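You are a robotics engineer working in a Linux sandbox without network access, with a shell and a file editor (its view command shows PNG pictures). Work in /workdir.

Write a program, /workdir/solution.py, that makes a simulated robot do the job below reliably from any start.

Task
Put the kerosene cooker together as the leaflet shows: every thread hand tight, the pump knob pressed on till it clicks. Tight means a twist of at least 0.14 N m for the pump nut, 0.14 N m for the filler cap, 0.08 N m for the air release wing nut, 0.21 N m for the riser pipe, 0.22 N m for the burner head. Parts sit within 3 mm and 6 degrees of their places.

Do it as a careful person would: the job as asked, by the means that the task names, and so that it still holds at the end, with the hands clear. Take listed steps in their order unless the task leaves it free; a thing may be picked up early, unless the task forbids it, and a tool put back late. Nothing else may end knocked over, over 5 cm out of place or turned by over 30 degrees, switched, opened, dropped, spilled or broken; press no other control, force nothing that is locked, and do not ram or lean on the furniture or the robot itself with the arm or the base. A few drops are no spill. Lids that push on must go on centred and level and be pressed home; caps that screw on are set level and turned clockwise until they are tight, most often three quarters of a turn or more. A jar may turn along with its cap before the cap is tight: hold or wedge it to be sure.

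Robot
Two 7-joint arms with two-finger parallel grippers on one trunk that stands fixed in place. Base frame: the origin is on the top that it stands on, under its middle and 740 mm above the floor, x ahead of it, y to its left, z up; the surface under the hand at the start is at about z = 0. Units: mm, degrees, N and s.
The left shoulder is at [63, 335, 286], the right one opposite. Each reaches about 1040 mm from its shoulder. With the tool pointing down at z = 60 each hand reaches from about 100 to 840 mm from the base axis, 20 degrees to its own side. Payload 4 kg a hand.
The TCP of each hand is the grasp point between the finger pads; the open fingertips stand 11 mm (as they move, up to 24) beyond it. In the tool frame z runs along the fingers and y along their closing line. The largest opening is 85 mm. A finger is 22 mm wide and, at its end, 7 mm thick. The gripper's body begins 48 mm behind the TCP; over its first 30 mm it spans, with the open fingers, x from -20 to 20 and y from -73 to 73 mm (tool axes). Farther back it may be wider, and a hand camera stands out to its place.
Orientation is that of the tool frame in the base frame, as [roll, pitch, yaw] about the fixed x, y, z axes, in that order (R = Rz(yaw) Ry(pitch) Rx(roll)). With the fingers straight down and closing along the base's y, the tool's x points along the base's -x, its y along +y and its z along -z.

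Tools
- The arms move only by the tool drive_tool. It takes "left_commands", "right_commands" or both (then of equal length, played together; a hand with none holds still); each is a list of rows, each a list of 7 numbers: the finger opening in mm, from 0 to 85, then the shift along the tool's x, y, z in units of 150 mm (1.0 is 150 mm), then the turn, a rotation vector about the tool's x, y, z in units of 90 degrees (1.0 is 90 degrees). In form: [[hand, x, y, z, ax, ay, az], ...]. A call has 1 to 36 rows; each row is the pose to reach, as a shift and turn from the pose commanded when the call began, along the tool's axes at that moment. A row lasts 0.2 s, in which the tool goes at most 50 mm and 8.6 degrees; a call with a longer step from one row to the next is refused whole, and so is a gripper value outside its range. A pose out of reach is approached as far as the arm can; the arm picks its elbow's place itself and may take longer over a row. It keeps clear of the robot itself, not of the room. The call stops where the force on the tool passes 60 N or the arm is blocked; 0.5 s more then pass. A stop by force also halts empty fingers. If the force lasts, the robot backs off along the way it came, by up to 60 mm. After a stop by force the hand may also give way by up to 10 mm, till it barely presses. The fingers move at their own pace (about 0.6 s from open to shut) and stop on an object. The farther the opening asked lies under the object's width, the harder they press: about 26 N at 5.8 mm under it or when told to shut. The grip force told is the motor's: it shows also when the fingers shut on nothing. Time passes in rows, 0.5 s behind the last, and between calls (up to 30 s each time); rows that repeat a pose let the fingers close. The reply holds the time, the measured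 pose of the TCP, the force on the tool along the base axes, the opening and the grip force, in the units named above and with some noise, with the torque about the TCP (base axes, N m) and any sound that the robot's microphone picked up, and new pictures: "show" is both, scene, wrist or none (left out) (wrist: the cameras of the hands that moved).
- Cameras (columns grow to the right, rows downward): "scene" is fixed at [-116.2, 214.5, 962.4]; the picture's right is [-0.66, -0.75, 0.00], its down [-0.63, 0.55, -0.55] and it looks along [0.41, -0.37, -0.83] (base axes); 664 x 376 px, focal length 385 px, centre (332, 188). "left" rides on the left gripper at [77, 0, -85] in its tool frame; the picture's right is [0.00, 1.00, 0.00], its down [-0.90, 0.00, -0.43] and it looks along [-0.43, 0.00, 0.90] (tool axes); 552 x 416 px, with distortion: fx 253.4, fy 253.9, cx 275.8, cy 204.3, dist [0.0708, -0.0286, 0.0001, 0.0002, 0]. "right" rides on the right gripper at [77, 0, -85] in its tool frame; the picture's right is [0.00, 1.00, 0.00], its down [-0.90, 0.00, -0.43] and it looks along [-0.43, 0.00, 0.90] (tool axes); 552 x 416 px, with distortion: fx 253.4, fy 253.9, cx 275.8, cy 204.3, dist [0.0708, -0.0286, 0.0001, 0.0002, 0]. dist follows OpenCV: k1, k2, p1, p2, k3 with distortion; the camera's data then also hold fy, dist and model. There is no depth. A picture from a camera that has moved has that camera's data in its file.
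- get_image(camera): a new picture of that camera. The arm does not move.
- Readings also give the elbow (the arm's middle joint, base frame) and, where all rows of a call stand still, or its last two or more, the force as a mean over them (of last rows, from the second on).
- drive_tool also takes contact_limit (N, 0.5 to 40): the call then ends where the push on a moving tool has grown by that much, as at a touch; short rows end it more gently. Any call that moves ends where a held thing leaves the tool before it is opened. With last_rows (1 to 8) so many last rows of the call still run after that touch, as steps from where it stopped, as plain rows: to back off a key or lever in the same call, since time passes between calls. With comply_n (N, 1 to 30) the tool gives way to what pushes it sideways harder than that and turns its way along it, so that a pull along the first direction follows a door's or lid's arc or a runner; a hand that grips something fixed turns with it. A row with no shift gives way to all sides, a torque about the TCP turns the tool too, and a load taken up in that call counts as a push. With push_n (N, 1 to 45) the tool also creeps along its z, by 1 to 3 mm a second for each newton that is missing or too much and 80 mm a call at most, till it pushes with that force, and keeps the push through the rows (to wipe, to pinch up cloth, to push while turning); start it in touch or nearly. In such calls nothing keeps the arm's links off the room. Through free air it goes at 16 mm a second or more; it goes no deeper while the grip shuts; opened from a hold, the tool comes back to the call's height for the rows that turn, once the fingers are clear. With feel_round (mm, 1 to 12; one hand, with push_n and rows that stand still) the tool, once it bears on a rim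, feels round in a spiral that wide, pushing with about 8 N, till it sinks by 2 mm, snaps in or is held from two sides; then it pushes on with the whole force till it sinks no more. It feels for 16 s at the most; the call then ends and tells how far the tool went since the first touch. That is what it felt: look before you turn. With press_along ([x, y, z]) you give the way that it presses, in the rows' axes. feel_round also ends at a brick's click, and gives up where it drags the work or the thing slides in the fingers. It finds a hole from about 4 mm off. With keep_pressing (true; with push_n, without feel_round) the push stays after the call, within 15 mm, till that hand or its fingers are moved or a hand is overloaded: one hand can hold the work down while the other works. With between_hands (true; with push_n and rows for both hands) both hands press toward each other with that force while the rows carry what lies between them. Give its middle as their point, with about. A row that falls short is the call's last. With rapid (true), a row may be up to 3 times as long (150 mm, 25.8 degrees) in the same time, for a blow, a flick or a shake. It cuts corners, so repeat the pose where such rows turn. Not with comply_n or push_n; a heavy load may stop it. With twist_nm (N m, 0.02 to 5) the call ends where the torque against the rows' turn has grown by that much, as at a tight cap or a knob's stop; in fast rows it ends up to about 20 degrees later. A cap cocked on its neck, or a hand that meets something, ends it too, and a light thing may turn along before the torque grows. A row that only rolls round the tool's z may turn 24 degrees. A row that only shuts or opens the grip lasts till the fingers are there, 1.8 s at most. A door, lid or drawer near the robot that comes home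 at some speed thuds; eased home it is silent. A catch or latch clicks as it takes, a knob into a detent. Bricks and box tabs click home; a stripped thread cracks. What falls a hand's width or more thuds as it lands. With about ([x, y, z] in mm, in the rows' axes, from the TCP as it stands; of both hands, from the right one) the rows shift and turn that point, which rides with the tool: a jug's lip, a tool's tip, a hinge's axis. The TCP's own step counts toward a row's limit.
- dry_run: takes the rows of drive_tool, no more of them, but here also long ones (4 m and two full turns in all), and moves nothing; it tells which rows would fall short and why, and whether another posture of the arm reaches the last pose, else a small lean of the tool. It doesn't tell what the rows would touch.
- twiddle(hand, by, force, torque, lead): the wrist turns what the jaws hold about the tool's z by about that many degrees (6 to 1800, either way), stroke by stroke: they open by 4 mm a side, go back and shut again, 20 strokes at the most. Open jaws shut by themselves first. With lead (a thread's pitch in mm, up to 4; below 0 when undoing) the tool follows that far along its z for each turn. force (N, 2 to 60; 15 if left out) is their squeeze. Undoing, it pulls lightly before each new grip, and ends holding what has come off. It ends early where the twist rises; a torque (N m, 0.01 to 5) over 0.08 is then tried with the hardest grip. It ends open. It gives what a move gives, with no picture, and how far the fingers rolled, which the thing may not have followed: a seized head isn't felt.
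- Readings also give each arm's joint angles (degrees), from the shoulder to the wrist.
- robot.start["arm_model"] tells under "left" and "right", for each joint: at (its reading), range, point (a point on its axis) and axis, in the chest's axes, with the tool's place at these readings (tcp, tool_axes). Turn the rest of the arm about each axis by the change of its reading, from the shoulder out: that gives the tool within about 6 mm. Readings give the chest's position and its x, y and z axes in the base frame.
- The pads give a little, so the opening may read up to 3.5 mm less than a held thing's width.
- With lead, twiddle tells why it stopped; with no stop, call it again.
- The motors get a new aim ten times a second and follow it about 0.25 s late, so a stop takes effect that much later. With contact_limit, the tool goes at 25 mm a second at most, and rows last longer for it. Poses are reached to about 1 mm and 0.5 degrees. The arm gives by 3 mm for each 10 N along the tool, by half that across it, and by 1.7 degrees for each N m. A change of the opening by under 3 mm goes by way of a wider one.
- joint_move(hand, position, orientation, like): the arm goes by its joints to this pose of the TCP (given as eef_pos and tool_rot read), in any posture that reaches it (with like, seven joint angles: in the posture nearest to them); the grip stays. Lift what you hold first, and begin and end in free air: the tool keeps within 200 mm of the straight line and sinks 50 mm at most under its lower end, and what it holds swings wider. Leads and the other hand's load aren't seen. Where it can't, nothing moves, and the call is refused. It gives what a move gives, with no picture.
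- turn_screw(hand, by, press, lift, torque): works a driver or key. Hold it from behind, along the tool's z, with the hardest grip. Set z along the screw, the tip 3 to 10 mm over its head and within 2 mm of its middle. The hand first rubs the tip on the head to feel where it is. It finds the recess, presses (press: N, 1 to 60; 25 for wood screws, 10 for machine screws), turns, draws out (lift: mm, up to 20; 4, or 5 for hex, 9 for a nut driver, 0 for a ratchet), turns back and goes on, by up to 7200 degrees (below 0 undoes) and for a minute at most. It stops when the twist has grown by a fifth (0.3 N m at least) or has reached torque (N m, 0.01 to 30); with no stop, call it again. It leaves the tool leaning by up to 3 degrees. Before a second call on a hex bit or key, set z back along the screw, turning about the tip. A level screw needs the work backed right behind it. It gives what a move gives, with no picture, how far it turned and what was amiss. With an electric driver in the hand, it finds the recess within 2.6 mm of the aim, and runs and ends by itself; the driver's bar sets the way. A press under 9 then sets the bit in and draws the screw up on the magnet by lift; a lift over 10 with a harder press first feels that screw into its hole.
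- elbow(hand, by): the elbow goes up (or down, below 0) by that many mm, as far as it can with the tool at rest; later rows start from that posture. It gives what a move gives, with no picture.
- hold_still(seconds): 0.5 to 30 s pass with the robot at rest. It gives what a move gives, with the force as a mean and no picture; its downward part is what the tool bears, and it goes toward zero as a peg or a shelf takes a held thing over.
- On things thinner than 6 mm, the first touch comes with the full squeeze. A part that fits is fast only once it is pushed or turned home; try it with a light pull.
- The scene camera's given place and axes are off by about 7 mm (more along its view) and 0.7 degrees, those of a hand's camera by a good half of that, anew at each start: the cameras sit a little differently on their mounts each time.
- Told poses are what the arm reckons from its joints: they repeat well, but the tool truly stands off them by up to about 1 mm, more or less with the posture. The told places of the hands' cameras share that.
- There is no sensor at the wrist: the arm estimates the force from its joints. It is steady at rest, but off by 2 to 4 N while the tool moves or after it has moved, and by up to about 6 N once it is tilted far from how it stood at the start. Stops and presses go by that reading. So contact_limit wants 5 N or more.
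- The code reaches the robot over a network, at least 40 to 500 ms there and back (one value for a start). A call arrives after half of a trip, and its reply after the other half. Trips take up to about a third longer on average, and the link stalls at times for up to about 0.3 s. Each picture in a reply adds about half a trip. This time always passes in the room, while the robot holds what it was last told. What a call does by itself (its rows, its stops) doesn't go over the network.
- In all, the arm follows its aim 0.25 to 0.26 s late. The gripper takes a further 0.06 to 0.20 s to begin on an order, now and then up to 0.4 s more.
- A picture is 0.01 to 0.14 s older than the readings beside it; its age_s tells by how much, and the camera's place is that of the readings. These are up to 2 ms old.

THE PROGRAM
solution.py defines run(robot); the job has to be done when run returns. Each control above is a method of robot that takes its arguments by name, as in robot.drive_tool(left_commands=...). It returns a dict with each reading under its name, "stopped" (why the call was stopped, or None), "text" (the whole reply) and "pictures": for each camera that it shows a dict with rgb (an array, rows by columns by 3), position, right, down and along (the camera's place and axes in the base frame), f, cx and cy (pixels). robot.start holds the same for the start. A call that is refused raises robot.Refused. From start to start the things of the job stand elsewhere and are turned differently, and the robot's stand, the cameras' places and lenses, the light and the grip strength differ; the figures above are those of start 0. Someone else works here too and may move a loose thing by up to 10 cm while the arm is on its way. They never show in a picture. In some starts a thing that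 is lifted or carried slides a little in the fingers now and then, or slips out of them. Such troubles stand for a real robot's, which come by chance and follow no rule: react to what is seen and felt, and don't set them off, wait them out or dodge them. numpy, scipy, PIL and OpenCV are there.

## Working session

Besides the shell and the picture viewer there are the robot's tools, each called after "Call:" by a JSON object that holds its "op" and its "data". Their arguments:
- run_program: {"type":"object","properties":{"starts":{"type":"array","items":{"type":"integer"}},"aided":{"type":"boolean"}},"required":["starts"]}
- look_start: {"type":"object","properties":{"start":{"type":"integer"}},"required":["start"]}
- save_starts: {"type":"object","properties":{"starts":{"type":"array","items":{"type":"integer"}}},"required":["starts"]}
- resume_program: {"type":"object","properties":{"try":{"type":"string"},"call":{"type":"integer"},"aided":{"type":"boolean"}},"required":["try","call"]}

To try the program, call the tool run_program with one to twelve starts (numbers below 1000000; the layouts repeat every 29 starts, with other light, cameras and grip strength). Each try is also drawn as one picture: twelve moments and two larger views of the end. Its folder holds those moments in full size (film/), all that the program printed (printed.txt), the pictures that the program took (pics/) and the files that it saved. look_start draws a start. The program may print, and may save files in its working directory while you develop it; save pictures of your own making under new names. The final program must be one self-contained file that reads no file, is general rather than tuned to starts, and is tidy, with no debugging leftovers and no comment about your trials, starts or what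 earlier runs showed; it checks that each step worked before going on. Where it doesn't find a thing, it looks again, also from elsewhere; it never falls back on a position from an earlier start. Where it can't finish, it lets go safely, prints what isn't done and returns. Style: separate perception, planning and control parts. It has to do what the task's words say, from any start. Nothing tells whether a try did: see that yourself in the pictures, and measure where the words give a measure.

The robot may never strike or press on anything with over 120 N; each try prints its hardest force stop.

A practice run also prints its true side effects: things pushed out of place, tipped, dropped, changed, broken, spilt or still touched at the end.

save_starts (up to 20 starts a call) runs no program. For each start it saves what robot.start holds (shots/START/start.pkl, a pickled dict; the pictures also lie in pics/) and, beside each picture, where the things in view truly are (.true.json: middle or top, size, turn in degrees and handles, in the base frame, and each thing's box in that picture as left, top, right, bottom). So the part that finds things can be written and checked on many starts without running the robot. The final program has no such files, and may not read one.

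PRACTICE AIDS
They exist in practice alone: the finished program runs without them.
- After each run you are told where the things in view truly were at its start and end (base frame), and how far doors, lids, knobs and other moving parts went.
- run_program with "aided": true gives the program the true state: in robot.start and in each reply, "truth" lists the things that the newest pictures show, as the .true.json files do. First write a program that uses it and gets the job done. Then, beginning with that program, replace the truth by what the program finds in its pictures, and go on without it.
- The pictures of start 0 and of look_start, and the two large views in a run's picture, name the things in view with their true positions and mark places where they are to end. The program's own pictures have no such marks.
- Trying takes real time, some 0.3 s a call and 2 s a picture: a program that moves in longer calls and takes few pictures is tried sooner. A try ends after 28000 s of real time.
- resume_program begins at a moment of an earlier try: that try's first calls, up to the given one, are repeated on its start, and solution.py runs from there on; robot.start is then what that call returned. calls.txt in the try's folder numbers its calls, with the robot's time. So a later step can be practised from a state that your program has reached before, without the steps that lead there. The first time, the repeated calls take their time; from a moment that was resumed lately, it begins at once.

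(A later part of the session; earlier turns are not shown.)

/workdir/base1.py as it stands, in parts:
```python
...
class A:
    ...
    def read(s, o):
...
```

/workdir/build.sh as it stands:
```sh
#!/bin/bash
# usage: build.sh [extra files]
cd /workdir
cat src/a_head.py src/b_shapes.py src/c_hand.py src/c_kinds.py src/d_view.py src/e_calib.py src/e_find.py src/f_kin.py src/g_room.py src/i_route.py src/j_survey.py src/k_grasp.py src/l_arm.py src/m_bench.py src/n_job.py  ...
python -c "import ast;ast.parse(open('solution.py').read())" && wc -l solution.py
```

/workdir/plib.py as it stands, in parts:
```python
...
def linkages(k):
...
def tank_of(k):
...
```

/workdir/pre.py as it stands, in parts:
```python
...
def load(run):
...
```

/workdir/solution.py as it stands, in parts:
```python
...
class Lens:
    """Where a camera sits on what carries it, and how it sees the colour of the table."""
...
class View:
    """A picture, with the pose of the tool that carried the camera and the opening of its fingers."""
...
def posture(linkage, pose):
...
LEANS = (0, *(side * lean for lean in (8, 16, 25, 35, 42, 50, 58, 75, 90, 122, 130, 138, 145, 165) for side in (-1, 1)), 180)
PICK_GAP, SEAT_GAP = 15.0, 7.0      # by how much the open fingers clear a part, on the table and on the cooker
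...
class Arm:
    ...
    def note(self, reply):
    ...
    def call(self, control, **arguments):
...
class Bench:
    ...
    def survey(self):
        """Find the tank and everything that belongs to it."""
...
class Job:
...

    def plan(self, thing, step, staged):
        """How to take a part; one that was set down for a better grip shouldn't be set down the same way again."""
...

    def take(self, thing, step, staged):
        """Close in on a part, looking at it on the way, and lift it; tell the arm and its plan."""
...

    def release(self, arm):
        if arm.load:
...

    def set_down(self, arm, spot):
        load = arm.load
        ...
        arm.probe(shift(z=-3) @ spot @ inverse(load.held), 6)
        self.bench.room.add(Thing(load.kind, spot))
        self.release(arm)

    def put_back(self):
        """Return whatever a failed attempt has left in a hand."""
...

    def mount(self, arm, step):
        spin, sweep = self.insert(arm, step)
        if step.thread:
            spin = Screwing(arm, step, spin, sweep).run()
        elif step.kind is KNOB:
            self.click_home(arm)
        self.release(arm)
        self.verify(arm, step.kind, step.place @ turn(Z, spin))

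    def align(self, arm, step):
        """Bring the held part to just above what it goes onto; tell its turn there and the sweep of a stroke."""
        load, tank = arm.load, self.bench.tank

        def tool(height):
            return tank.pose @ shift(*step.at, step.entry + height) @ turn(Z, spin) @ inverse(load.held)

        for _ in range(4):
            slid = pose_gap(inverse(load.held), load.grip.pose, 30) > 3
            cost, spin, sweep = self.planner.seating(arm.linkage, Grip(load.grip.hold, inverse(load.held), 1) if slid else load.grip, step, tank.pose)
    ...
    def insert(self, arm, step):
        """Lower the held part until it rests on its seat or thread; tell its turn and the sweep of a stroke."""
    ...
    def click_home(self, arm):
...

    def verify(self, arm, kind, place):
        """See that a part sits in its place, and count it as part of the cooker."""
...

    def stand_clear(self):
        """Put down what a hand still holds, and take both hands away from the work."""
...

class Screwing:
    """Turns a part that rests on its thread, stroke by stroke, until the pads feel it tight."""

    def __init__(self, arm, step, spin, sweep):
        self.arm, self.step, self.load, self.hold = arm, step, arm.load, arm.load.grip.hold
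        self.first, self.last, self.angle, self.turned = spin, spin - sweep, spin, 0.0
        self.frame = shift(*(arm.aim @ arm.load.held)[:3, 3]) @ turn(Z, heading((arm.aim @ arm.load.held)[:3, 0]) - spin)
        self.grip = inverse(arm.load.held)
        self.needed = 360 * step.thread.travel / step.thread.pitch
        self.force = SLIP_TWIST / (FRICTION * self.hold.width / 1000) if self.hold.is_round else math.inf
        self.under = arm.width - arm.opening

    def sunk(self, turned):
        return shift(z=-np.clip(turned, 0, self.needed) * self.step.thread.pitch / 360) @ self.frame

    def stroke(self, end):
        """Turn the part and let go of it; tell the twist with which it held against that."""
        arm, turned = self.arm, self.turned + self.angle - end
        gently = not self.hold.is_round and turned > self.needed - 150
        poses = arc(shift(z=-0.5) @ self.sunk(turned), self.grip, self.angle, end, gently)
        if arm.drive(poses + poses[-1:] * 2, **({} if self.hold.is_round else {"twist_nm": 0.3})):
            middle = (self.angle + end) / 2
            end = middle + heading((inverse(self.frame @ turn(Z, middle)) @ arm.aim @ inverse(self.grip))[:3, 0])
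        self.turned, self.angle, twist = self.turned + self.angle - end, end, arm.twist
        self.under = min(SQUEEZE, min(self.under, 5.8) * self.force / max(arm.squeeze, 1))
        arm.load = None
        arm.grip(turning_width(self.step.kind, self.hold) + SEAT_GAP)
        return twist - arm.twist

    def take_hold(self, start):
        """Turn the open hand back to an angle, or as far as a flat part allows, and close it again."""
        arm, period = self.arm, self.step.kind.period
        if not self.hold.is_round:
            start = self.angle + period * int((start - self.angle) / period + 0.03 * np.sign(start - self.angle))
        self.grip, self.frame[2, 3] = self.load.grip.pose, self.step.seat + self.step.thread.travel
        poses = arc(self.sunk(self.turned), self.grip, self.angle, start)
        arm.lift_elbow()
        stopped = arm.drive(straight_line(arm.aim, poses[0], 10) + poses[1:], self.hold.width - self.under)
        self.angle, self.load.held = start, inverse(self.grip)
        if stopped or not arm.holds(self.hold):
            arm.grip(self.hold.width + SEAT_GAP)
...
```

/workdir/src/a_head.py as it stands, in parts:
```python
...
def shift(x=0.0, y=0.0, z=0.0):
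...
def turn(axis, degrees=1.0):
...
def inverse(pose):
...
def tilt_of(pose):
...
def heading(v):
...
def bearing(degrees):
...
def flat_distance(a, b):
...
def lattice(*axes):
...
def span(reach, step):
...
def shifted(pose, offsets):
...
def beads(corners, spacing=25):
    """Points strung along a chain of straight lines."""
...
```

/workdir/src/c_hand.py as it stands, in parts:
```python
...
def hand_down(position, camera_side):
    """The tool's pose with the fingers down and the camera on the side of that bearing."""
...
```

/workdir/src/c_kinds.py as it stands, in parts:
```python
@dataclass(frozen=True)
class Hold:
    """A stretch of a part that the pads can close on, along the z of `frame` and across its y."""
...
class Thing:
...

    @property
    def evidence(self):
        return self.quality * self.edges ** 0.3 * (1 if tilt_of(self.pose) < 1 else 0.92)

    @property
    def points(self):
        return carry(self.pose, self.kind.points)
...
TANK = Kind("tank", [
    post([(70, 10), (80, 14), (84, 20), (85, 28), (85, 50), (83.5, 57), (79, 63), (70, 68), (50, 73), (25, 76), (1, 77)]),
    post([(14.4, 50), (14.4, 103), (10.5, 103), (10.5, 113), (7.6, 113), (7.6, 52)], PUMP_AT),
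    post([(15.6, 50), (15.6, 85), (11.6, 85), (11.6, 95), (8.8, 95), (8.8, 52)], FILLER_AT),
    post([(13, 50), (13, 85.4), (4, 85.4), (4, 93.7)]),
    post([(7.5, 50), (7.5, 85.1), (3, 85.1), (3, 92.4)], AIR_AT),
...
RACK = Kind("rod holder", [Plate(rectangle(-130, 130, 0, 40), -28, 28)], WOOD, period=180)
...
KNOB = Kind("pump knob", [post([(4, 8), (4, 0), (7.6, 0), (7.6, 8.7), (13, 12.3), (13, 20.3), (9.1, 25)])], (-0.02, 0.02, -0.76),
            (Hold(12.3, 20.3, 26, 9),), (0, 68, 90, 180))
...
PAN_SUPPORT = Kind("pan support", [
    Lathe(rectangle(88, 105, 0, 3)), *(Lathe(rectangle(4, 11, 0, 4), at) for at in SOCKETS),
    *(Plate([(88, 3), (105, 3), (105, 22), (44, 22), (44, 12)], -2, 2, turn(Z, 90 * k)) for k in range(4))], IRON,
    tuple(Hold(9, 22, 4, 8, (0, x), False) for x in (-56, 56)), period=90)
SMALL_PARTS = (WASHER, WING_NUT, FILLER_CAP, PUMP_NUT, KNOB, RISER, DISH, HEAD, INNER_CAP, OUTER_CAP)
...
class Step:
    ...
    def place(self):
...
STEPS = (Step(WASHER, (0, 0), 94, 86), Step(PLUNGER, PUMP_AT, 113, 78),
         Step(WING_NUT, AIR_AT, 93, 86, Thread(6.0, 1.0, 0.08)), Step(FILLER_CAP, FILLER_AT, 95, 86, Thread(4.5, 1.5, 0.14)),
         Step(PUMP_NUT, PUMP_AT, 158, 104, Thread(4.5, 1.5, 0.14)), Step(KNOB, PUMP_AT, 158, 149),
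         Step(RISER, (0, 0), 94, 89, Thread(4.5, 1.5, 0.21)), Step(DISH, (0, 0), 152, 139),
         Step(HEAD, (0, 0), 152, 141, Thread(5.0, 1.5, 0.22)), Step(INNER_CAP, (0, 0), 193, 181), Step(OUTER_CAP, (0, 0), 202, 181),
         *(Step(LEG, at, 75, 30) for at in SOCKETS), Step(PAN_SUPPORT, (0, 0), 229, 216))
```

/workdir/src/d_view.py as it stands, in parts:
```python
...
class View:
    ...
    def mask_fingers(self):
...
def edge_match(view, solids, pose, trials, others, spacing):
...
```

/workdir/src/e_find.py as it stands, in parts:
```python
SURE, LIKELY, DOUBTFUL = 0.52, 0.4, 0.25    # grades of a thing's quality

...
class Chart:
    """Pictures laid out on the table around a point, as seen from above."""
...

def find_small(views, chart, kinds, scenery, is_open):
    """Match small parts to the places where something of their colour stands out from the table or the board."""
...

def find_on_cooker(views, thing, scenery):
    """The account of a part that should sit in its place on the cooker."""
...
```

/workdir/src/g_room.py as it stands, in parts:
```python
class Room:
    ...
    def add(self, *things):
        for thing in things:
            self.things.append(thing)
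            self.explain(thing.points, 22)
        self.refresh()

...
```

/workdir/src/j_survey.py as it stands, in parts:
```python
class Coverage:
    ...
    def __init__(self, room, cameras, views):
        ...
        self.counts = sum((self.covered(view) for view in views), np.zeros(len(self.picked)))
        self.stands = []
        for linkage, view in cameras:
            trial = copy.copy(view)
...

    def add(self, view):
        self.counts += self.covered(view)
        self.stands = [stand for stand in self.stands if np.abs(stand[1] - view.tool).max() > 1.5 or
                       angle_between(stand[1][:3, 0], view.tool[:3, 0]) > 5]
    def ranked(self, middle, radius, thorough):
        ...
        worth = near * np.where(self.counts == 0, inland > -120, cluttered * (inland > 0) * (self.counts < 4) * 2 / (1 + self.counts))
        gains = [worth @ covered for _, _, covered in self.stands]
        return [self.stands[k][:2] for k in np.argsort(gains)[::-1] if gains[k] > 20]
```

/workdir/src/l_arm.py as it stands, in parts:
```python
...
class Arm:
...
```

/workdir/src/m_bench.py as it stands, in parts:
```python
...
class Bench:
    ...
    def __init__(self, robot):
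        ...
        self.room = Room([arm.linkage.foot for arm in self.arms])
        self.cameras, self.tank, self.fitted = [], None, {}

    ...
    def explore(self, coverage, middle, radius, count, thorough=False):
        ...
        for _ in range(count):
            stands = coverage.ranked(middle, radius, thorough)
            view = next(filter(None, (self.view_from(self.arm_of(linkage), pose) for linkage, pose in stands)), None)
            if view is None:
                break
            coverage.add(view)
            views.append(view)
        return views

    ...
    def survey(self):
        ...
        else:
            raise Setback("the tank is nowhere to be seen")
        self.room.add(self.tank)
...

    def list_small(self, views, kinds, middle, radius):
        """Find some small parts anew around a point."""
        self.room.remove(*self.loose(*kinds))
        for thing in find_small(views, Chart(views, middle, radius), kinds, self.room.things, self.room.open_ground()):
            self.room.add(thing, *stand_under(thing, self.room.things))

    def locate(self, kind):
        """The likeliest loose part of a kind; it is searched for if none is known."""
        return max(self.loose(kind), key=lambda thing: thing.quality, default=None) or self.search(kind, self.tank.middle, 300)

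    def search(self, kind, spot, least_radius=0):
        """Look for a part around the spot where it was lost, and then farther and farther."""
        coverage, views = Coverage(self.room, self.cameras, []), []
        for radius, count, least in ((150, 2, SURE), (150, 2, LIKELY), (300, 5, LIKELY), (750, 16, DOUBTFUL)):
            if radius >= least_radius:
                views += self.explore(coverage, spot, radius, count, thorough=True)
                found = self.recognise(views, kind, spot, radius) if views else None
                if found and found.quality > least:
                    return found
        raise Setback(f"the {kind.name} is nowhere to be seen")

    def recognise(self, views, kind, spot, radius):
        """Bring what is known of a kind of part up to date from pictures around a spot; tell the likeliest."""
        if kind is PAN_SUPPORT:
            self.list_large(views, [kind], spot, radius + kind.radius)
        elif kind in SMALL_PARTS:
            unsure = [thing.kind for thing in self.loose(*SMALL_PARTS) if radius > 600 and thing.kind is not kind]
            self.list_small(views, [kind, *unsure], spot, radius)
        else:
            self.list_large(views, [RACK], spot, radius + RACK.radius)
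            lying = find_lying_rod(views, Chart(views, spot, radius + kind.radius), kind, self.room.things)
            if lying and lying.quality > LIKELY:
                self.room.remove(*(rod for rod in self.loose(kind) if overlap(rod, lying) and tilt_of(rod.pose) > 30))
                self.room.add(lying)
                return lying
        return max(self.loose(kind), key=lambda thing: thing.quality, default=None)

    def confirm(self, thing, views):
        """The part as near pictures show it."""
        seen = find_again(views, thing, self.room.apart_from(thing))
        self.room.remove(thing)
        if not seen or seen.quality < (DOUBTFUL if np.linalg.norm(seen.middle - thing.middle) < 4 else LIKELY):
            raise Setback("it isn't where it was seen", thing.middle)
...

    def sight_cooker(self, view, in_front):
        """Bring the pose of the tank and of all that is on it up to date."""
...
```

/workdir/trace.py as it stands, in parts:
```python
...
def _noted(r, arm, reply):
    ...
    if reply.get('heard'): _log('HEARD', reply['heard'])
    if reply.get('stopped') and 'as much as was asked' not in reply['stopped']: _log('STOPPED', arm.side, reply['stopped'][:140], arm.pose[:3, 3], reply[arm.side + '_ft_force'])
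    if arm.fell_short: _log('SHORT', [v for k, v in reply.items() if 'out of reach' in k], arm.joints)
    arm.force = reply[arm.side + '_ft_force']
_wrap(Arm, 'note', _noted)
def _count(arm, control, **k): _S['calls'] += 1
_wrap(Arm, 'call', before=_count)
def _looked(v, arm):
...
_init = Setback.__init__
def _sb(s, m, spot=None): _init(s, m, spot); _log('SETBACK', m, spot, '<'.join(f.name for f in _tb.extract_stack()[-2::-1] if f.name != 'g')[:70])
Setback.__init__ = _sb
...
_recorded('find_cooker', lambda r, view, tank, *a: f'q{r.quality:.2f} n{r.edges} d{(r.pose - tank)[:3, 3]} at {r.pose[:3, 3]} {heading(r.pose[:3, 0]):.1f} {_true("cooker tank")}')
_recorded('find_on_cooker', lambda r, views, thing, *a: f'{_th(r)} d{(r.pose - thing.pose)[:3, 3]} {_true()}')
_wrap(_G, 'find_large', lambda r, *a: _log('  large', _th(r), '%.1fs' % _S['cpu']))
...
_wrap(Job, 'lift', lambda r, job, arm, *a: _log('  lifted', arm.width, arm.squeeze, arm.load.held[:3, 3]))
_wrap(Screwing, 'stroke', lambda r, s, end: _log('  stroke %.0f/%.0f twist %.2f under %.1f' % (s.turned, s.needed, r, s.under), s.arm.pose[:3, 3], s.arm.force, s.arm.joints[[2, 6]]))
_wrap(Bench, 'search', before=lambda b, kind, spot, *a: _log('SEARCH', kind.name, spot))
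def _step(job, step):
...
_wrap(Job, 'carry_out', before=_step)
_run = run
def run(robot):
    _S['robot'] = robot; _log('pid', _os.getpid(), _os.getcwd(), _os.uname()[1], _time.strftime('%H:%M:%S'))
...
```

```bash
cd /workdir; cat > /tmp/q1.py <<'E'
exec(open('plib.py').read())
for k in (3,18,25):
    L,mast=linkages(k); room=Room([l.foot for l in L]); room.ceiling[:]=0; tank=tank_of(k); room.add(Thing(TANK,tank)); pl=Planner(room,L)
    for step in STEPS:
        if step.thread:
            g=plain_grip(step.kind); r=[pl.seating(l,g,step,tank) for l in L]
            print(k,step.kind.name,(tank@step.place)[:3,3],[(round(c,1),s,w) for c,s,w in r])
            if min(c for c,s,w in r)>2.2:
                for l in L:
                    o=[l2 for l2 in L if l2 is not l][0]; row=[]
                    for s in range(0,360,20):
                        t=tank@step.place@shift(z=1)@turn(Z,s)@g.pose; j=l.solve(t); w=turning_width(step.kind)
                        row.append('noIK' if j is None else f'{j[6]:.0f}/{j[5]:.0f}/{j[3]:.0f}:g{robot_gap(l,j,w,beads([o.foot,o.shoulder+60*Z])):.0f},c{room.clearance(t,w):.0f},b{pl.stand_off(l,t) is not None:d}')
                    print('   ',flat_distance(l.foot,t[:3,3]),' '.join(row))
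                for lean in LEANS[1:7]:
                    print('   lean',lean,[(round(c,1),int(w)) for c,s,w in (pl.seating(l,grips(step.kind.holds[0],lean)[0],step,tank) for l in L)] if grips(step.kind.holds[0],lean) else None)
        room.add(Thing(step.kind,tank@step.place))
print(L[0].low,L[0].high)
E
python /tmp/q1.py
```

```text
3 air release wing nut [ 140.31 -216.97   86.  ] [(inf, 0, 0), (inf, 0, 0)]
    552.792691900017 -71/59/79:g7,c13,b1 -91/59/79:g7,c13,b1 -111/59/79:g7,c13,b1 -131/59/79:g7,c13,b1 -151/59/79:g7,c13,b1 noIK noIK 149/59/79:g7,c13,b1 129/59/79:g7,c13,b1 109/59/79:g7,c13,b1 89/59/79:g-7,c13,b1 69/59/79:g-14,c13,b1 49/59/79:g-24,c13,b1 29/59/79:g-24,c13,b1 9/59/79:g-13,c13,b1 -11/59/79:g3,c13,b1 -31/59/79:g7,c13,b1 -51/59/79:g7,c13,b1
    138.4842186590792 noIK noIK noIK noIK noIK noIK noIK noIK noIK noIK noIK noIK noIK noIK noIK noIK noIK noIK
   lean -8 [(inf, 0), (inf, 0)]
   lean 8 [(inf, 0), (inf, 0)]
   lean -16 [(inf, 0), (inf, 0)]
   lean 16 [(inf, 0), (inf, 0)]
   lean -25 [(np.float64(2.1), 180), (inf, 0)]
   lean 25 [(inf, 0), (inf, 0)]
3 filler cap [  97.99 -151.7    86.  ] [(np.float64(1.5), np.int64(0), 150), (inf, 0, 0)]
3 pump nut [ 204.01 -172.3   104.  ] [(np.float64(1.4), np.int64(10), 150), (inf, 0, 0)]
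3 riser pipe [ 151. -162.   89.] [(np.float64(2.2), np.int64(40), 80), (inf, 0, 0)]
    500.29040566455 -69/52/91:g59,c9,b1 -89/52/91:g59,c9,b1 -109/52/91:g59,c8,b1 -129/52/91:g59,c-6,b1 -149/52/91:g59,c-19,b1 noIK noIK 151/52/91:g59,c8,b1 131/52/91:g59,c9,b1 111/52/91:g59,c9,b1 91/52/91:g49,c9,b1 71/52/91:g39,c8,b1 51/52/91:g27,c-6,b1 31/52/91:g28,c-19,b1 11/52/91:g36,c-19,b1 -9/52/91:g45,c-6,b1 -29/52/91:g59,c8,b1 -49/52/91:g59,c9,b1
    190.92011418391726 noIK noIK noIK noIK noIK noIK noIK noIK noIK noIK noIK noIK noIK noIK noIK noIK noIK noIK
   lean -8 [(np.float64(2.0), 100), (inf, 0)]
   lean 8 [(np.float64(2.3), 80), (inf, 0)]
   lean -16 [(np.float64(2.3), 80), (inf, 0)]
   lean 16 [(np.float64(2.5), 80), (inf, 0)]
   lean -25 [(np.float64(2.8), 90), (np.float64(4.1), 40)]
   lean 25 [(np.float64(2.9), 80), (np.float64(3.9), 40)]
3 burner head [ 151. -162.  141.] [(np.float64(1.3), np.int64(40), 140), (np.float64(1.3), np.int64(100), 140)]
18 air release wing nut [ 246.32 -502.49   86.  ] [(inf, 0, 0), (np.float64(1.2), np.int64(80), 180)]
18 filler cap [ 230.21 -426.38   86.  ] [(inf, 0, 0), (inf, 0, 0)]
    775.3956832889374 noIK noIK noIK noIK noIK noIK noIK noIK noIK noIK noIK noIK noIK noIK noIK noIK noIK noIK
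    195.650481261 noIK noIK noIK noIK noIK noIK noIK noIK noIK noIK noIK noIK noIK noIK noIK noIK noIK noIK
   lean -8 [(inf, 0), (inf, 0)]
   lean 8 [(inf, 0), (np.float64(2.2), 60)]
   lean -16 [(np.float64(3.7), 40), (np.float64(3.6), 40)]
   lean 16 [(inf, 0), (np.float64(1.4), 130)]
   lean -25 [(np.float64(3.2), 40), (np.float64(3.6), 40)]
   lean 25 [(np.float64(4.6), 40), (np.float64(2.3), 60)]
18 pump nut [ 321.79 -483.62  104.  ] [(inf, 0, 0), (np.float64(1.4), np.int64(80), 150)]
18 riser pipe [ 276. -455.   89.] [(inf, 0, 0), (np.float64(2.0), np.int64(40), 80)]
18 burner head [ 276. -455.  141.] [(inf, 0, 0), (np.float64(1.4), np.int64(90), 150)]
25 air release wing nut [ 410.56 -454.6    86.  ] [(inf, 0, 0), (np.float64(1.2), np.int64(350), 180)]
25 filler cap [ 343.85 -494.62   86.  ] [(inf, 0, 0), (np.float64(1.4), np.int64(330), 150)]
25 pump nut [ 368.15 -389.38  104.  ] [(inf, 0, 0), (np.float64(1.4), np.int64(350), 150)]
25 riser pipe [ 356. -442.   89.] [(inf, 0, 0), (np.float64(2.3), np.int64(220), 80)]
    826.8944370353449 noIK noIK noIK noIK noIK noIK noIK noIK noIK noIK noIK noIK noIK noIK noIK noIK noIK noIK
    316.5160501459602 98/35/126:g150,c9,b1 118/35/126:g148,c9,b1 138/35/126:g151,c8,b1 158/35/126:g148,c-6,b1 noIK -162/35/126:g148,c-19,b1 -142/35/126:g150,c-6,b1 -122/35/126:g149,c8,b1 -102/35/126:g149,c9,b1 -82/35/126:g150,c9,b1 -62/35/126:g148,c9,b1 -42/35/126:g151,c8,b1 -22/35/126:g148,c-6,b1 -2/35/126:g152,c-19,b1 18/35/126:g148,c-19,b1 38/35/126:g150,c-6,b1 58/35/126:g149,c8,b1 78/35/126:g149,c9,b1
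   lean -8 [(inf, 0), (np.float64(2.1), 100)]
   lean 8 [(inf, 0), (np.float64(1.9), 100)]
   lean -16 [(inf, 0), (np.float64(2.1), 110)]
   lean 16 [(inf, 0), (np.float64(1.9), 110)]
   lean -25 [(inf, 0), (np.float64(2.3), 100)]
   lean 25 [(inf, 0), (np.float64(1.7), 120)]
25 burner head [ 356. -442.  141.] [(inf, 0, 0), (np.float64(1.3), np.int64(0), 150)]
[-170. -121. -170.    7. -167. -113. -167.] [170. 121. 170. 140. 167. 113. 167.]
```

```bash
cd /workdir; cp old/src_017/k_grasp.py src/k_grasp.py; cat > src/n_job.py <<'E'


# =============================================================================
# Control: putting the cooker together
# =============================================================================

SQUEEZE = 8.0           # how far under a part's width the fingers are told to shut
FIRM_TWIST = 0.3        # N m: more than any thread needs, and less than turns the tank along
ATTEMPTS = 10


class Job:
    def __init__(self, robot):
        self.bench = Bench(robot)
        self.planner = Planner(self.bench.room, [arm.linkage for arm in self.bench.arms])
        self.last_used = None

    def carry_out(self, step):
        """Fetch the part for a step and mount it; after a setback, find it again and start over."""
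        lost, staged = None, False
        for _ in range(ATTEMPTS):
            thing, lost = self.bench.locate(step.kind, lost), None
            try:
                self.put_back()
                arm, plan = self.take(thing, step, staged)
                if plan.spot is None:
                    return self.mount(arm, step)
                self.set_down(arm, plan.spot)
                staged = True
            except Setback as setback:
                print(f"{step.kind.name}: {setback}")
                lost, staged = setback.spot, False
        raise Setback(f"the {step.kind.name} could not be mounted")
E
echo
```

```text
(no output)
```

```bash
cd /workdir; cp old/src_017/n_job.py src/n_job.py; python - <<'E'
def sub(f,a,b):
    s=open('src/'+f).read(); assert s.count(a)==1,(f,a,s.count(a)); open('src/'+f,'w').write(s.replace(a,b))
def between(f,a,b,new):
    s=open('src/'+f).read(); i=s.index(a); j=s.index(b,i) if b else len(s); open('src/'+f,'w').write(s[:i]+new+s[j:])
between('n_job.py','SQUEEZE = 8.0','class Job','''SQUEEZE = 8.0           # how far under a part's width the fingers are told to shut
FIRM_TWIST = 0.3        # N m: more than any thread needs, and less than turns the tank along
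ATTEMPTS = 10


''')
between('n_job.py','    def carry_out','    def plan(','''    def carry_out(self, step):
        """Fetch the part for a step and mount it; after a setback, find it again and start over."""
        lost, staged = None, False
        for _ in range(ATTEMPTS):
            try:
                self.put_back()
                thing, lost = self.bench.locate(step.kind) if lost is None else self.recover(step, lost), None
                if not step.needs_force and self.is_seated(thing, step):
                    return self.bench.count_as_fitted(thing)
                arm, plan = self.take(thing, step, staged)
                if plan.spot is None:
                    return self.mount(arm, step)
                self.set_down(arm, plan.spot)
                staged = True
            except Setback as setback:
                print(f"{step.kind.name}: {setback}")
                lost, staged = lost if setback.spot is None else setback.spot, False
        raise Impasse(f"the {step.kind.name} could not be mounted")

    def recover(self, step, spot):
        """Find a part that was lost at a spot; if that was over its seat, it may have dropped onto it."""
        arm = self.bench.arm_of(self.last_used)
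        if max(flat_distance(point, self.seat_of(step)[:3, 3]) for point in (spot, arm.aim[:3, 3])) < 75:
            self.back_off(arm, step.kind.holds[0].width + SEAT_GAP)
            seen = self.look_at_seat(arm, step)
            if seen.quality > LIKELY:
                self.bench.room.add(seen)
                return seen
        return self.bench.search(step.kind, spot)

''')
between('n_job.py','    def release','    def set_down','''    def back_off(self, arm, opening):
        """Let go, and draw the hand back."""
        arm.load = None
        if arm.opening < opening:
            arm.grip(opening)
        arm.glide(arm.aim @ shift(z=-45), 15)

''')
sub('n_job.py','''        self.bench.room.add(Thing(load.kind, spot))
        self.release(arm)''','''        self.bench.room.add(Thing(load.kind, spot))
        self.back_off(arm, load.grip.hold.width + SEAT_GAP)''')
between('n_job.py','    def mount','    def align','''    def mount(self, arm, step):
        opening = arm.load.grip.hold.width + SEAT_GAP
        spin, sweep = self.insert(arm, step)
        screwing = step.thread and Screwing(arm, step, spin, sweep)
        if screwing:
            screwing.tighten()
        elif step.needs_force:
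            self.click_home(arm)
        self.back_off(arm, opening)
        arm.lift_elbow()
        seen = self.verify(arm, step)
        if screwing and seen.quality > LIKELY and not self.is_seated(seen, step):
            screwing.undo()
        if not screwing and (seen.quality < MISSING or seen.quality > LIKELY and not self.is_seated(seen, step)):
            raise Setback("it doesn't sit in its place", seen.middle)
        self.bench.count_as_fitted(seen if seen.quality > LIKELY else Thing(step.kind, self.seat_of(step) @ turn(Z, spin)))

''')
between('n_job.py','    def verify','    def stand_clear','''    def seat_of(self, step):
        return self.bench.tank.pose @ step.place

    def is_seated(self, thing, step):
        return np.linalg.norm((thing.pose - self.seat_of(step))[:3, 3]) < 2.5 and tilt_of(thing.pose) < 5

    def look_at_seat(self, arm, step):
        view = arm.look().mask_fingers()
        self.bench.sight_cooker(view, [(step.kind.solids, self.seat_of(step))])
        return find_on_cooker(view, step.kind, self.seat_of(step), self.bench.room.things)

    def verify(self, arm, step):
        """The part as it sits on the cooker; if the picture leaves doubt, look again from farther up."""
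        seen = self.look_at_seat(arm, step)
        if seen.quality < DOUBTFUL or not self.is_seated(seen, step):
            higher = raised(arm.linkage, arm.aim, 45)
            if higher:
                arm.glide(higher.pose)
                seen = max(seen, self.look_at_seat(arm, step), key=lambda thing: thing.quality)
        return seen

''')
between('n_job.py','class Screwing','def run(robot)','''class Screwing:
    """Turns a part that rests on its thread, stroke by stroke."""

    def __init__(self, arm, step, spin, sweep):
        self.arm, self.step, self.load, self.hold = arm, step, arm.load, arm.load.grip.hold
        self.first, self.last, self.angle, self.turned = spin, spin - sweep, spin, 0.0
        self.frame = shift(*(arm.aim @ arm.load.held)[:3, 3]) @ turn(Z, heading((arm.aim @ arm.load.held)[:3, 0]) - spin)
        self.grip = inverse(arm.load.held)
        self.needed = 360 * step.thread.travel / step.thread.pitch

    def sunk(self, turned):
        return shift(z=-np.clip(turned, 0, self.needed) * self.step.thread.pitch / 360) @ self.frame

    def stroke(self, end, limit=FIRM_TWIST):
        """Turn the part until an angle or a twist is reached, and let go of it; tell whether it resisted."""
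        arm, turned = self.arm, self.turned + self.angle - end
        poses = arc(shift(z=-0.5) @ self.sunk(turned), self.grip, self.angle, end, gently=turned > self.needed - 120)
        stopped = arm.drive(poses + poses[-1:], twist_nm=limit)
        if stopped:
            middle = (self.angle + end) / 2
            end = middle + heading((inverse(self.frame @ turn(Z, middle)) @ arm.aim @ inverse(self.grip))[:3, 0])
        self.turned, self.angle, twist = self.turned + self.angle - end, end, arm.twist
        arm.load = None
        arm.grip(turning_width(self.step.kind, self.hold) + SEAT_GAP)
        return stopped or twist - arm.twist > FIRM_TWIST

    def take_hold(self, start):
        """Turn the open hand back to an angle, or as far as a flat part allows, and close it again."""
        arm, period = self.arm, self.step.kind.period
        if not self.hold.is_round:
            start = self.angle + period * int((start - self.angle) / period + 0.03 * np.sign(start - self.angle))
        self.grip, self.frame[2, 3] = self.load.grip.pose, self.step.seat + self.step.thread.travel
        poses = arc(self.sunk(self.turned), self.grip, self.angle, start)
        stopped = arm.drive(straight_line(arm.aim, poses[0], 10) + poses[1:], self.hold.width - SQUEEZE)
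        self.angle, self.load.held = start, inverse(self.grip)
        if stopped or not arm.holds(self.hold):
            raise Setback("the fingers lost it between two strokes", self.frame[:3, 3])
        arm.load = self.load

    def tighten(self):
        """Go on until two strokes in a row meet resistance, or the pads have long been slipping on the seated part."""
        resisted = False
        while self.turned < self.needed + 720:
            slipping = self.hold.is_round and self.turned > self.needed + 90
            end = max(self.last, self.angle - 40) if resisted else self.last
            before, resisted = resisted, self.stroke(end, self.step.thread.tight + 0.05 if slipping else FIRM_TWIST)
            if before and resisted:
                return None if self.turned > 0.6 * self.needed else self.undo()
            self.take_hold(self.first)
        if self.comes_off():
            raise Setback("the thread didn't catch")

    def comes_off(self):
        """Pull lightly at the part; if it stays, let go of it."""
        arm, start = self.arm, self.arm.aim
        if not arm.probe(shift(z=self.step.entry + 10 - (start @ self.load.held)[2, 3]) @ start, 7):
            return True
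        arm.load = None
        arm.drive([start], self.hold.width + SEAT_GAP)
        return False

    def undo(self):
        """Unscrew a part that has jammed, and lift it off."""
        self.turned = min(self.turned, 0.6 * self.needed)
        while self.turned > -200:
            self.take_hold(self.last)
            self.stroke(self.first, 2 * FIRM_TWIST)
            self.turned = min(self.turned, self.needed) - 10
        self.take_hold(self.angle)
        if self.comes_off():
            raise Setback("it jammed on the thread")
        raise Impasse(f"the {self.step.kind.name} neither goes home nor comes off")


''')
sub('n_job.py','''    except Setback as setback:
        print(f"Stopped: {setback}. Not''','''    except (Setback, Impasse) as trouble:
        print(f"Stopped: {trouble}. Not''')
sub('l_arm.py','''@dataclass
class Load:''','''class Impasse(Exception):
    """The job can't be finished."""


@dataclass
class Load:''')
sub('c_kinds.py','''    @property
    def give(self):''','''    @property
    def needs_force(self):
        return self.thread is not None or self.kind is KNOB

    @property
    def give(self):''')
sub('e_find.py','SURE, LIKELY, DOUBTFUL = 0.52, 0.4, 0.25    # grades','SURE, LIKELY, DOUBTFUL, MISSING = 0.52, 0.4, 0.25, 0.12     # grades')
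between('e_find.py','def find_on_cooker',None,'''def find_on_cooker(view, kind, seat, scenery):
    """The account of a part that should be on its seat, where it may stand too high or be turned."""
    front, lifts = blockers(view, kind, seat, scenery), lattice([0], [0], np.arange(17.0))
    turned = [seat @ turn(Z, spin) for spin in (span(90, 10) if kind.period == 180 else [0])]
    matches = np.array([np.divide(*edge_match(view, kind.solids, pose, shifted(pose, lifts), front, 3) + np.array([0, 10], object)) for pose in turned])
    spin, lift = np.unravel_index(np.argmax(matches), matches.shape)
    home, high = (appraise([view], kind, pose, scenery, [0.7, 0.7, 1, 1, 1, 4], pivot=(0, 0, 0))
                  for pose in (turned[np.argmax(matches[:, :2].max(1))], shift(z=lift) @ turned[spin]))
    return high if high.quality > 1.15 * home.quality + 0.03 else home
''')
sub('e_find.py','''    matches = np.array([np.divide(*edge_match(view, kind.solids, pose, shifted(pose, lifts), front, 3) + np.array([0, 10], object)) for pose in turned])
''','''    matches = [edge_match(view, kind.solids, pose, shifted(pose, lifts), front, 3) for pose in turned]
    matches = np.array([sums / (count + 10) for sums, count in matches])
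''')
sub('e_find.py','def find_small(views, chart, kinds, scenery, is_open):','def find_small(views, chart, kinds, scenery, is_open):')
sub('g_room.py','''            self.things.append(thing)
            self.explain(thing.points, 22)''','''            self.things.append(thing)
            if thing.quality > LIKELY or thing.kind not in SMALL_PARTS:
                self.explain(thing.points, 22)''')
# bench
sub('m_bench.py','self.cameras, self.tank, self.fitted = [], None, {}','self.cameras, self.tank, self.fitted, self.mirages = [], None, {}, []')
between('m_bench.py','    def list_small','    def confirm','''    def list_small(self, views, kinds, middle, radius):
        """Find some small parts anew around a point."""
        def is_open(spot):
            return open_ground(spot) and all(flat_distance(spot, mirage.middle) > 25 for mirage in self.mirages if mirage.kind in kinds)

        self.room.remove(*self.loose(*kinds))
        open_ground = self.room.open_ground()
        for thing in find_small(views, Chart(views, middle, radius), kinds, self.room.things, is_open):
            self.room.add(thing, *stand_under(thing, self.room.things))

    def likeliest_loose(self, kind):
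        return max(self.loose(kind), key=lambda thing: thing.quality, default=None)

    def locate(self, kind):
        """The likeliest loose part of a kind; it is searched for if none is known."""
        thing = self.likeliest_loose(kind)
        if thing and kind in SMALL_PARTS and thing.quality < LIKELY:
            thing = self.scrutinise(thing)
        return thing or self.search(kind)

    def search(self, kind, spot=None):
        """Look for a part around the spot where it was lost, if there is one, and then all over the table."""
        coverage, views = Coverage(self.room, self.cameras, []), []
        nearby = [] if spot is None else [(spot, 140, 2, SURE), (spot, 140, 2, LIKELY), (spot, 300, 5, LIKELY)]
        for middle, radius, count, least in nearby + [(self.tank.middle, 650, 14, DOUBTFUL)] + [(self.tank.middle, 650, 0, DOUBTFUL)] * 3:
            views += self.explore(coverage, middle, radius, count, thorough=True)
            found = self.recognise(views, kind, middle, radius) if views else None
            if found and least < found.quality < SURE and kind in SMALL_PARTS:
                found = self.scrutinise(found)
            if found and found.quality > least:
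                return found
        raise Impasse(f"the {kind.name} is nowhere to be seen")

    def recognise(self, views, kind, spot, radius):
        """Bring what is known of a kind of part up to date from pictures around a spot; tell the likeliest."""
        if kind is PAN_SUPPORT:
            self.list_large(views, [kind], spot, radius + kind.radius)
        elif kind in SMALL_PARTS:
            self.list_small(views, [kind], spot, radius)
        else:
            self.list_large(views, [RACK], spot, radius + RACK.radius)
            lying = find_lying_rod(views, Chart(views, spot, radius + kind.radius), kind, self.room.things)
            if lying and lying.quality > LIKELY:
                self.room.remove(*(rod for rod in self.loose(kind) if overlap(rod, lying) and tilt_of(rod.pose) > 30))
                self.room.add(lying)
                return lying
        return self.likeliest_loose(kind)

    def scrutinise(self, thing):
        """Take a near look at a doubtful part from wherever is safe; tell it if it proves real."""
        stands = ((arm, hand_down(thing.middle - back * bearing(side) + height * Z, side))
                  for height, back in ((130, 0), (210, -40)) for arm in sorted(self.arms, key=lambda arm: flat_distance(arm.linkage.foot, thing.middle))
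                  for side in heading(thing.middle - arm.linkage.foot) + np.array([0, 80, -80, 160]))
        view = next(filter(None, (self.view_from(*stand) for stand in stands)), None)
        seen = view and find_again([view], thing, self.room.apart_from(thing))
        self.room.remove(thing)
        if seen and seen.quality > LIKELY:
            self.room.add(seen)
            return seen
        self.mirages.append(thing)
        return None

''')
sub('m_bench.py','''        if not seen or seen.quality < (DOUBTFUL if np.linalg.norm(seen.middle - thing.middle) < 4 else LIKELY):''','''        if not seen or seen.quality < LIKELY - 0.1 * (thing.quality > SURE and np.linalg.norm(seen.middle - thing.middle) < 4):''')
sub('m_bench.py','''    def sight_cooker(''','''    def count_as_fitted(self, thing):
        self.fitted[thing] = inverse(self.tank.pose) @ thing.pose
        self.room.remove(thing)
        self.room.add(thing)

    def sight_cooker(''')
sub('m_bench.py','raise Setback("the tank is nowhere to be seen")','raise Impasse("the tank is nowhere to be seen")')
# survey: prefer the arm that is already at work
sub('j_survey.py','''        self.stands = []
        for linkage''','''        self.stands, self.last_used = [], None
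        for linkage''')
sub('j_survey.py','''    def add(self, view):
        self.counts += self.covered(view)
''','''    def add(self, view, linkage):
        self.counts, self.last_used = self.counts + self.covered(view), linkage
''')
sub('j_survey.py','''        gains = [worth @ covered for _, _, covered in self.stands]
''','''        gains = [worth @ covered * (1.5 if linkage is self.last_used else 1) for linkage, _, covered in self.stands]
''')
sub('m_bench.py','''            stands = coverage.ranked(middle, radius, thorough)
            view = next(filter(None, (self.view_from(self.arm_of(linkage), pose) for linkage, pose in stands)), None)
            if view is None:
                break
            coverage.add(view)
            views.append(view)
        return views''','''            for linkage, pose in coverage.ranked(middle, radius, thorough):
                view = self.view_from(self.arm_of(linkage), pose)
                if view:
                    coverage.add(view, linkage)
                    views.append(view)
                    break
            else:
                break
        return views''')
E
grep -n "self.counts" src/j_survey.py; sed -n '/def undo/,/Impasse/p' src/n_job.py
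```

```text
8:        self.counts = sum((self.covered(view) for view in views), np.zeros(len(self.picked)))
22:        self.counts, self.last_used = self.counts + self.covered(view), linkage
33:        worth = near * np.where(self.counts == 0, inland > -120, cluttered * (inland > 0) * (self.counts < 4) * 2 / (1 + self.counts))
    def undo(self):
        """Unscrew a part that has jammed, and lift it off."""
        self.turned = min(self.turned, 0.6 * self.needed)
        while self.turned > -200:
            self.take_hold(self.last)
            self.stroke(self.first, 2 * FIRM_TWIST)
            self.turned = min(self.turned, self.needed) - 10
        self.take_hold(self.angle)
        if self.comes_off():
            raise Setback("it jammed on the thread")
        raise Impasse(f"the {self.step.kind.name} neither goes home nor comes off")
```

```bash
cd /workdir; python - <<'E'
def sub(f,a,b):
    s=open(f).read(); assert s.count(a)==1,(f,a,s.count(a)); open(f,'w').write(s.replace(a,b))
sub('src/n_job.py','''        self.turned = min(self.turned, 0.6 * self.needed)
        while self.turned > -200:
            self.take_hold(self.last)
            self.stroke(self.first, 2 * FIRM_TWIST)
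            self.turned = min(self.turned, self.needed) - 10
''','''        self.turned = min(self.turned, self.needed)
        for _ in range(2 + int((self.turned + 100) / (self.first - self.last))):
            self.take_hold(self.last)
            self.stroke(self.first, 2 * FIRM_TWIST)
''')
sub('src/n_job.py','''        arm.glide(arm.aim @ shift(z=-45), 15)

''','''        if posture(arm.linkage, arm.aim @ shift(z=-45)):
            arm.glide(arm.aim @ shift(z=-45), 15)

''')
s=open('trace.py').read()
s=s.replace("_recorded('find_on_cooker', lambda r, views, thing, *a: f'{_th(r)} d{(r.pose - thing.pose)[:3, 3]} {_true()}')","_recorded('find_on_cooker', lambda r, view, kind, seat, *a: f'{_th(r)} d{(r.pose - seat)[:3, 3]} {_true()}')")
s=s.replace("""lambda r, s, end: _log('  stroke %.0f/%.0f twist %.2f under %.1f' % (s.turned, s.needed, r, s.under), s.arm.pose[:3, 3], s.arm.force, s.arm.joints[[2, 6]]))""","""lambda r, s, *a: _log('  stroke %.0f/%.0f' % (s.turned, s.needed), 'RESISTED' if r else '', 'twist %.2f' % (_S['tw'][-2] - _S['tw'][-1]), s.arm.pose[:3, 3], s.arm.joints[[2, 6]]))""")
s=s.replace("    arm.force = reply[arm.side + '_ft_force']\n","    arm.force = reply[arm.side + '_ft_force']; _S['tw'] = _S.get('tw', [0])[-3:] + [arm.twist]\n")
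s=s.replace("""if reply.get('stopped') and 'as much as was asked' not in reply['stopped']""","""if reply.get('stopped') and 'as much as was asked' not in reply['stopped'] and 'torque grew' not in reply['stopped']""")
s=s.replace("    if arm.fell_short: _log(","    if arm.fell_short and _S.get('control') != 'elbow': _log(")
s=s.replace("def _count(arm, control, **k): _S['calls'] += 1\n","""class _Abort(BaseException): pass
def _count(arm, control, **k):
    if _S['t'] > _CFG.get('time', 2200) or _os.path.exists('/workdir/STOP') or _S.get('setbacks', 0) > _CFG.get('setbacks', 12): raise _Abort()
    _S['calls'] += 1; _S['control'] = control
""")
s=s.replace("def _sb(s, m, spot=None): _init(s, m, spot); _log(","def _sb(s, m, spot=None): _init(s, m, spot); _S['setbacks'] = _S.get('setbacks', 0) + (not any(f.name == 'view_from' for f in _tb.extract_stack())); _log(")
s=s.replace("'<'.join(f.name for f in _tb.extract_stack()[-2::-1] if f.name != 'g')[:70])","'<'.join(f.name for f in _tb.extract_stack()[-2::-1] if f.name != 'g').split('<carry_out')[0][:50])")
s=s.replace("_wrap(Bench, 'search', before=lambda b, kind, spot, *a: _log('SEARCH', kind.name, spot))","_wrap(Bench, 'search', before=lambda b, kind, spot=None: _log('SEARCH', kind.name, spot))")
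i=s.index('_run = run')
s=s[:i]+'''import json as _js
_ALL = _js.load(open('/workdir/devcfg.json')); _CFG = {**_ALL.get('all', {}), **_ALL.get(_os.getcwd().split('start')[-1], {})}
ATTEMPTS = _CFG.get('attempts', ATTEMPTS)
def _yaw(arm):
    arm.drive([arm.aim], show='wrist'); return [(t['name'][-5:], t['yaw'], t['foot_top_z']) for t in _S['truth'] or [] if t['name'] in (_S['kind'], 'cooker tank', 'riser pipe')]
def _measure(r, s):
    if not _CFG.get('measure') or not s.hold.is_round or abs(s.grip[2, 2]) < 0.999: return
    arm = s.arm; s.take_hold(s.first); arm.load = None; arm.grip(s.hold.width + 7); _log('  MEASURE', _yaw(arm), heading(arm.pose[:3, 0]))
    for tq in (s.step.thread.tight, s.step.thread.tight + 0.1):
        rep = arm.call('twiddle', hand=arm.side, by=20, torque=tq, lead=1.5); arm.aim, arm.opening = arm.pose, arm.width
        _log('  MEASURE', tq, rep['stopped'], rep.get('fingers rolled'), rep.get('strokes'), 'hd %.0f' % heading(arm.pose[:3, 0]), arm.width, _yaw(arm))
_wrap(Screwing, 'tighten', _measure)
class _U(_pk.Unpickler):
    def persistent_load(s, p):
        return {'kind': lambda: next(k for k in _G.values() if isinstance(k, Kind) and k.name == p[1]), 'class': lambda: _G[p[1]], 'robot': lambda: _S['robot'], 'view': lambda: _view(*p[1:])}[p[0]]()
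    def find_class(s, m, n): return _G[n] if n in _G and isinstance(_G[n], type) and _G[n].__module__ == __name__ else super().find_class(m, n)
def _view(no, mount, table):
    _, _, side, p, tool, width, *_ = _S['old'][no]; lens = Lens(np.array(mount)); lens.table = None if table is None else np.float32(table)
    v = View({**p, 'rgb': cv2.imdecode(np.frombuffer(p['rgb'], np.uint8), 1)}, lens, tool, width).mask_fingers(); v.no = no; return v
def _resumed(robot, folder, index):
    f = open(f'/workdir/runs/{folder}/rec.pkl', 'rb'); _S['old'] = {}
    while True:
        r = _U(f).load()
        if r[0] == 'view': _S['old'][r[1]] = r; _rec(*r); _S['views'] = r[1] + 1
        if r[0] == 'state' and r[1] == index: break
    job = _U(_io.BytesIO(r[3])).load(); _S['calls'] = r[2]; del _S['old']
    for a in job.bench.arms: a.note(robot.start)
    return job
def _dev(robot):
    if 'resume' in _CFG: job = _resumed(robot, _CFG['resume'], _CFG['steps'][0])
    else: job = Job(robot); job.bench.survey()
    for k in _CFG['steps']:
        try: job.carry_out(STEPS[k]); _log('DONE', STEPS[k].kind.name)
        except Impasse as e: _log('IMPASSE', e)
    job.stand_clear()
_run = run
def run(robot):
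    _S['robot'] = robot; _log('pid', _os.getpid(), _os.getcwd(), _time.strftime('%H:%M:%S'))
    try: (_dev if 'steps' in _CFG else _run)(robot)
    except _Abort: _log('ABORT'); print('watchdog')
    except BaseException: _log(_tb.format_exc()); raise
    finally: _log('END cpu %.0f' % _time.process_time(), _time.strftime('%H:%M:%S'))
'''
open('trace.py','w').write(s)
E
cat > devcfg.json <<'E'
{"all":{"time":850,"attempts":4,"setbacks":6},
 "14":{"steps":[1,4,5,3,0,6],"measure":1},
 "9":{"steps":[0,6,7,8,9,10],"measure":1},
 "4":{"steps":[11,12,13,14,15,1,4,5]},
 "0":{"steps":[0,6,7,8,9,10]},
 "18":{"steps":[3,11,12,13,14,15]},
 "3":{"steps":[2,11,12,13,14,15]}}
E
./build.sh trace.py; python -m pyflakes solution.py 2>/dev/null | head; python - <<'E'
import os
os.makedirs('/tmp/x_start14',exist_ok=True); os.chdir('/tmp/x_start14')
import importlib.util,sys
sp=importlib.util.spec_from_file_location('solution','/workdir/solution.py'); m=importlib.util.module_from_spec(sp); sys.modules['solution']=m; sp.loader.exec_module(m); print(m._CFG)
E
```

```text
2281 solution.py
{'time': 850, 'attempts': 4, 'setbacks': 6, 'steps': [1, 4, 5, 3, 0, 6], 'measure': 1}
```

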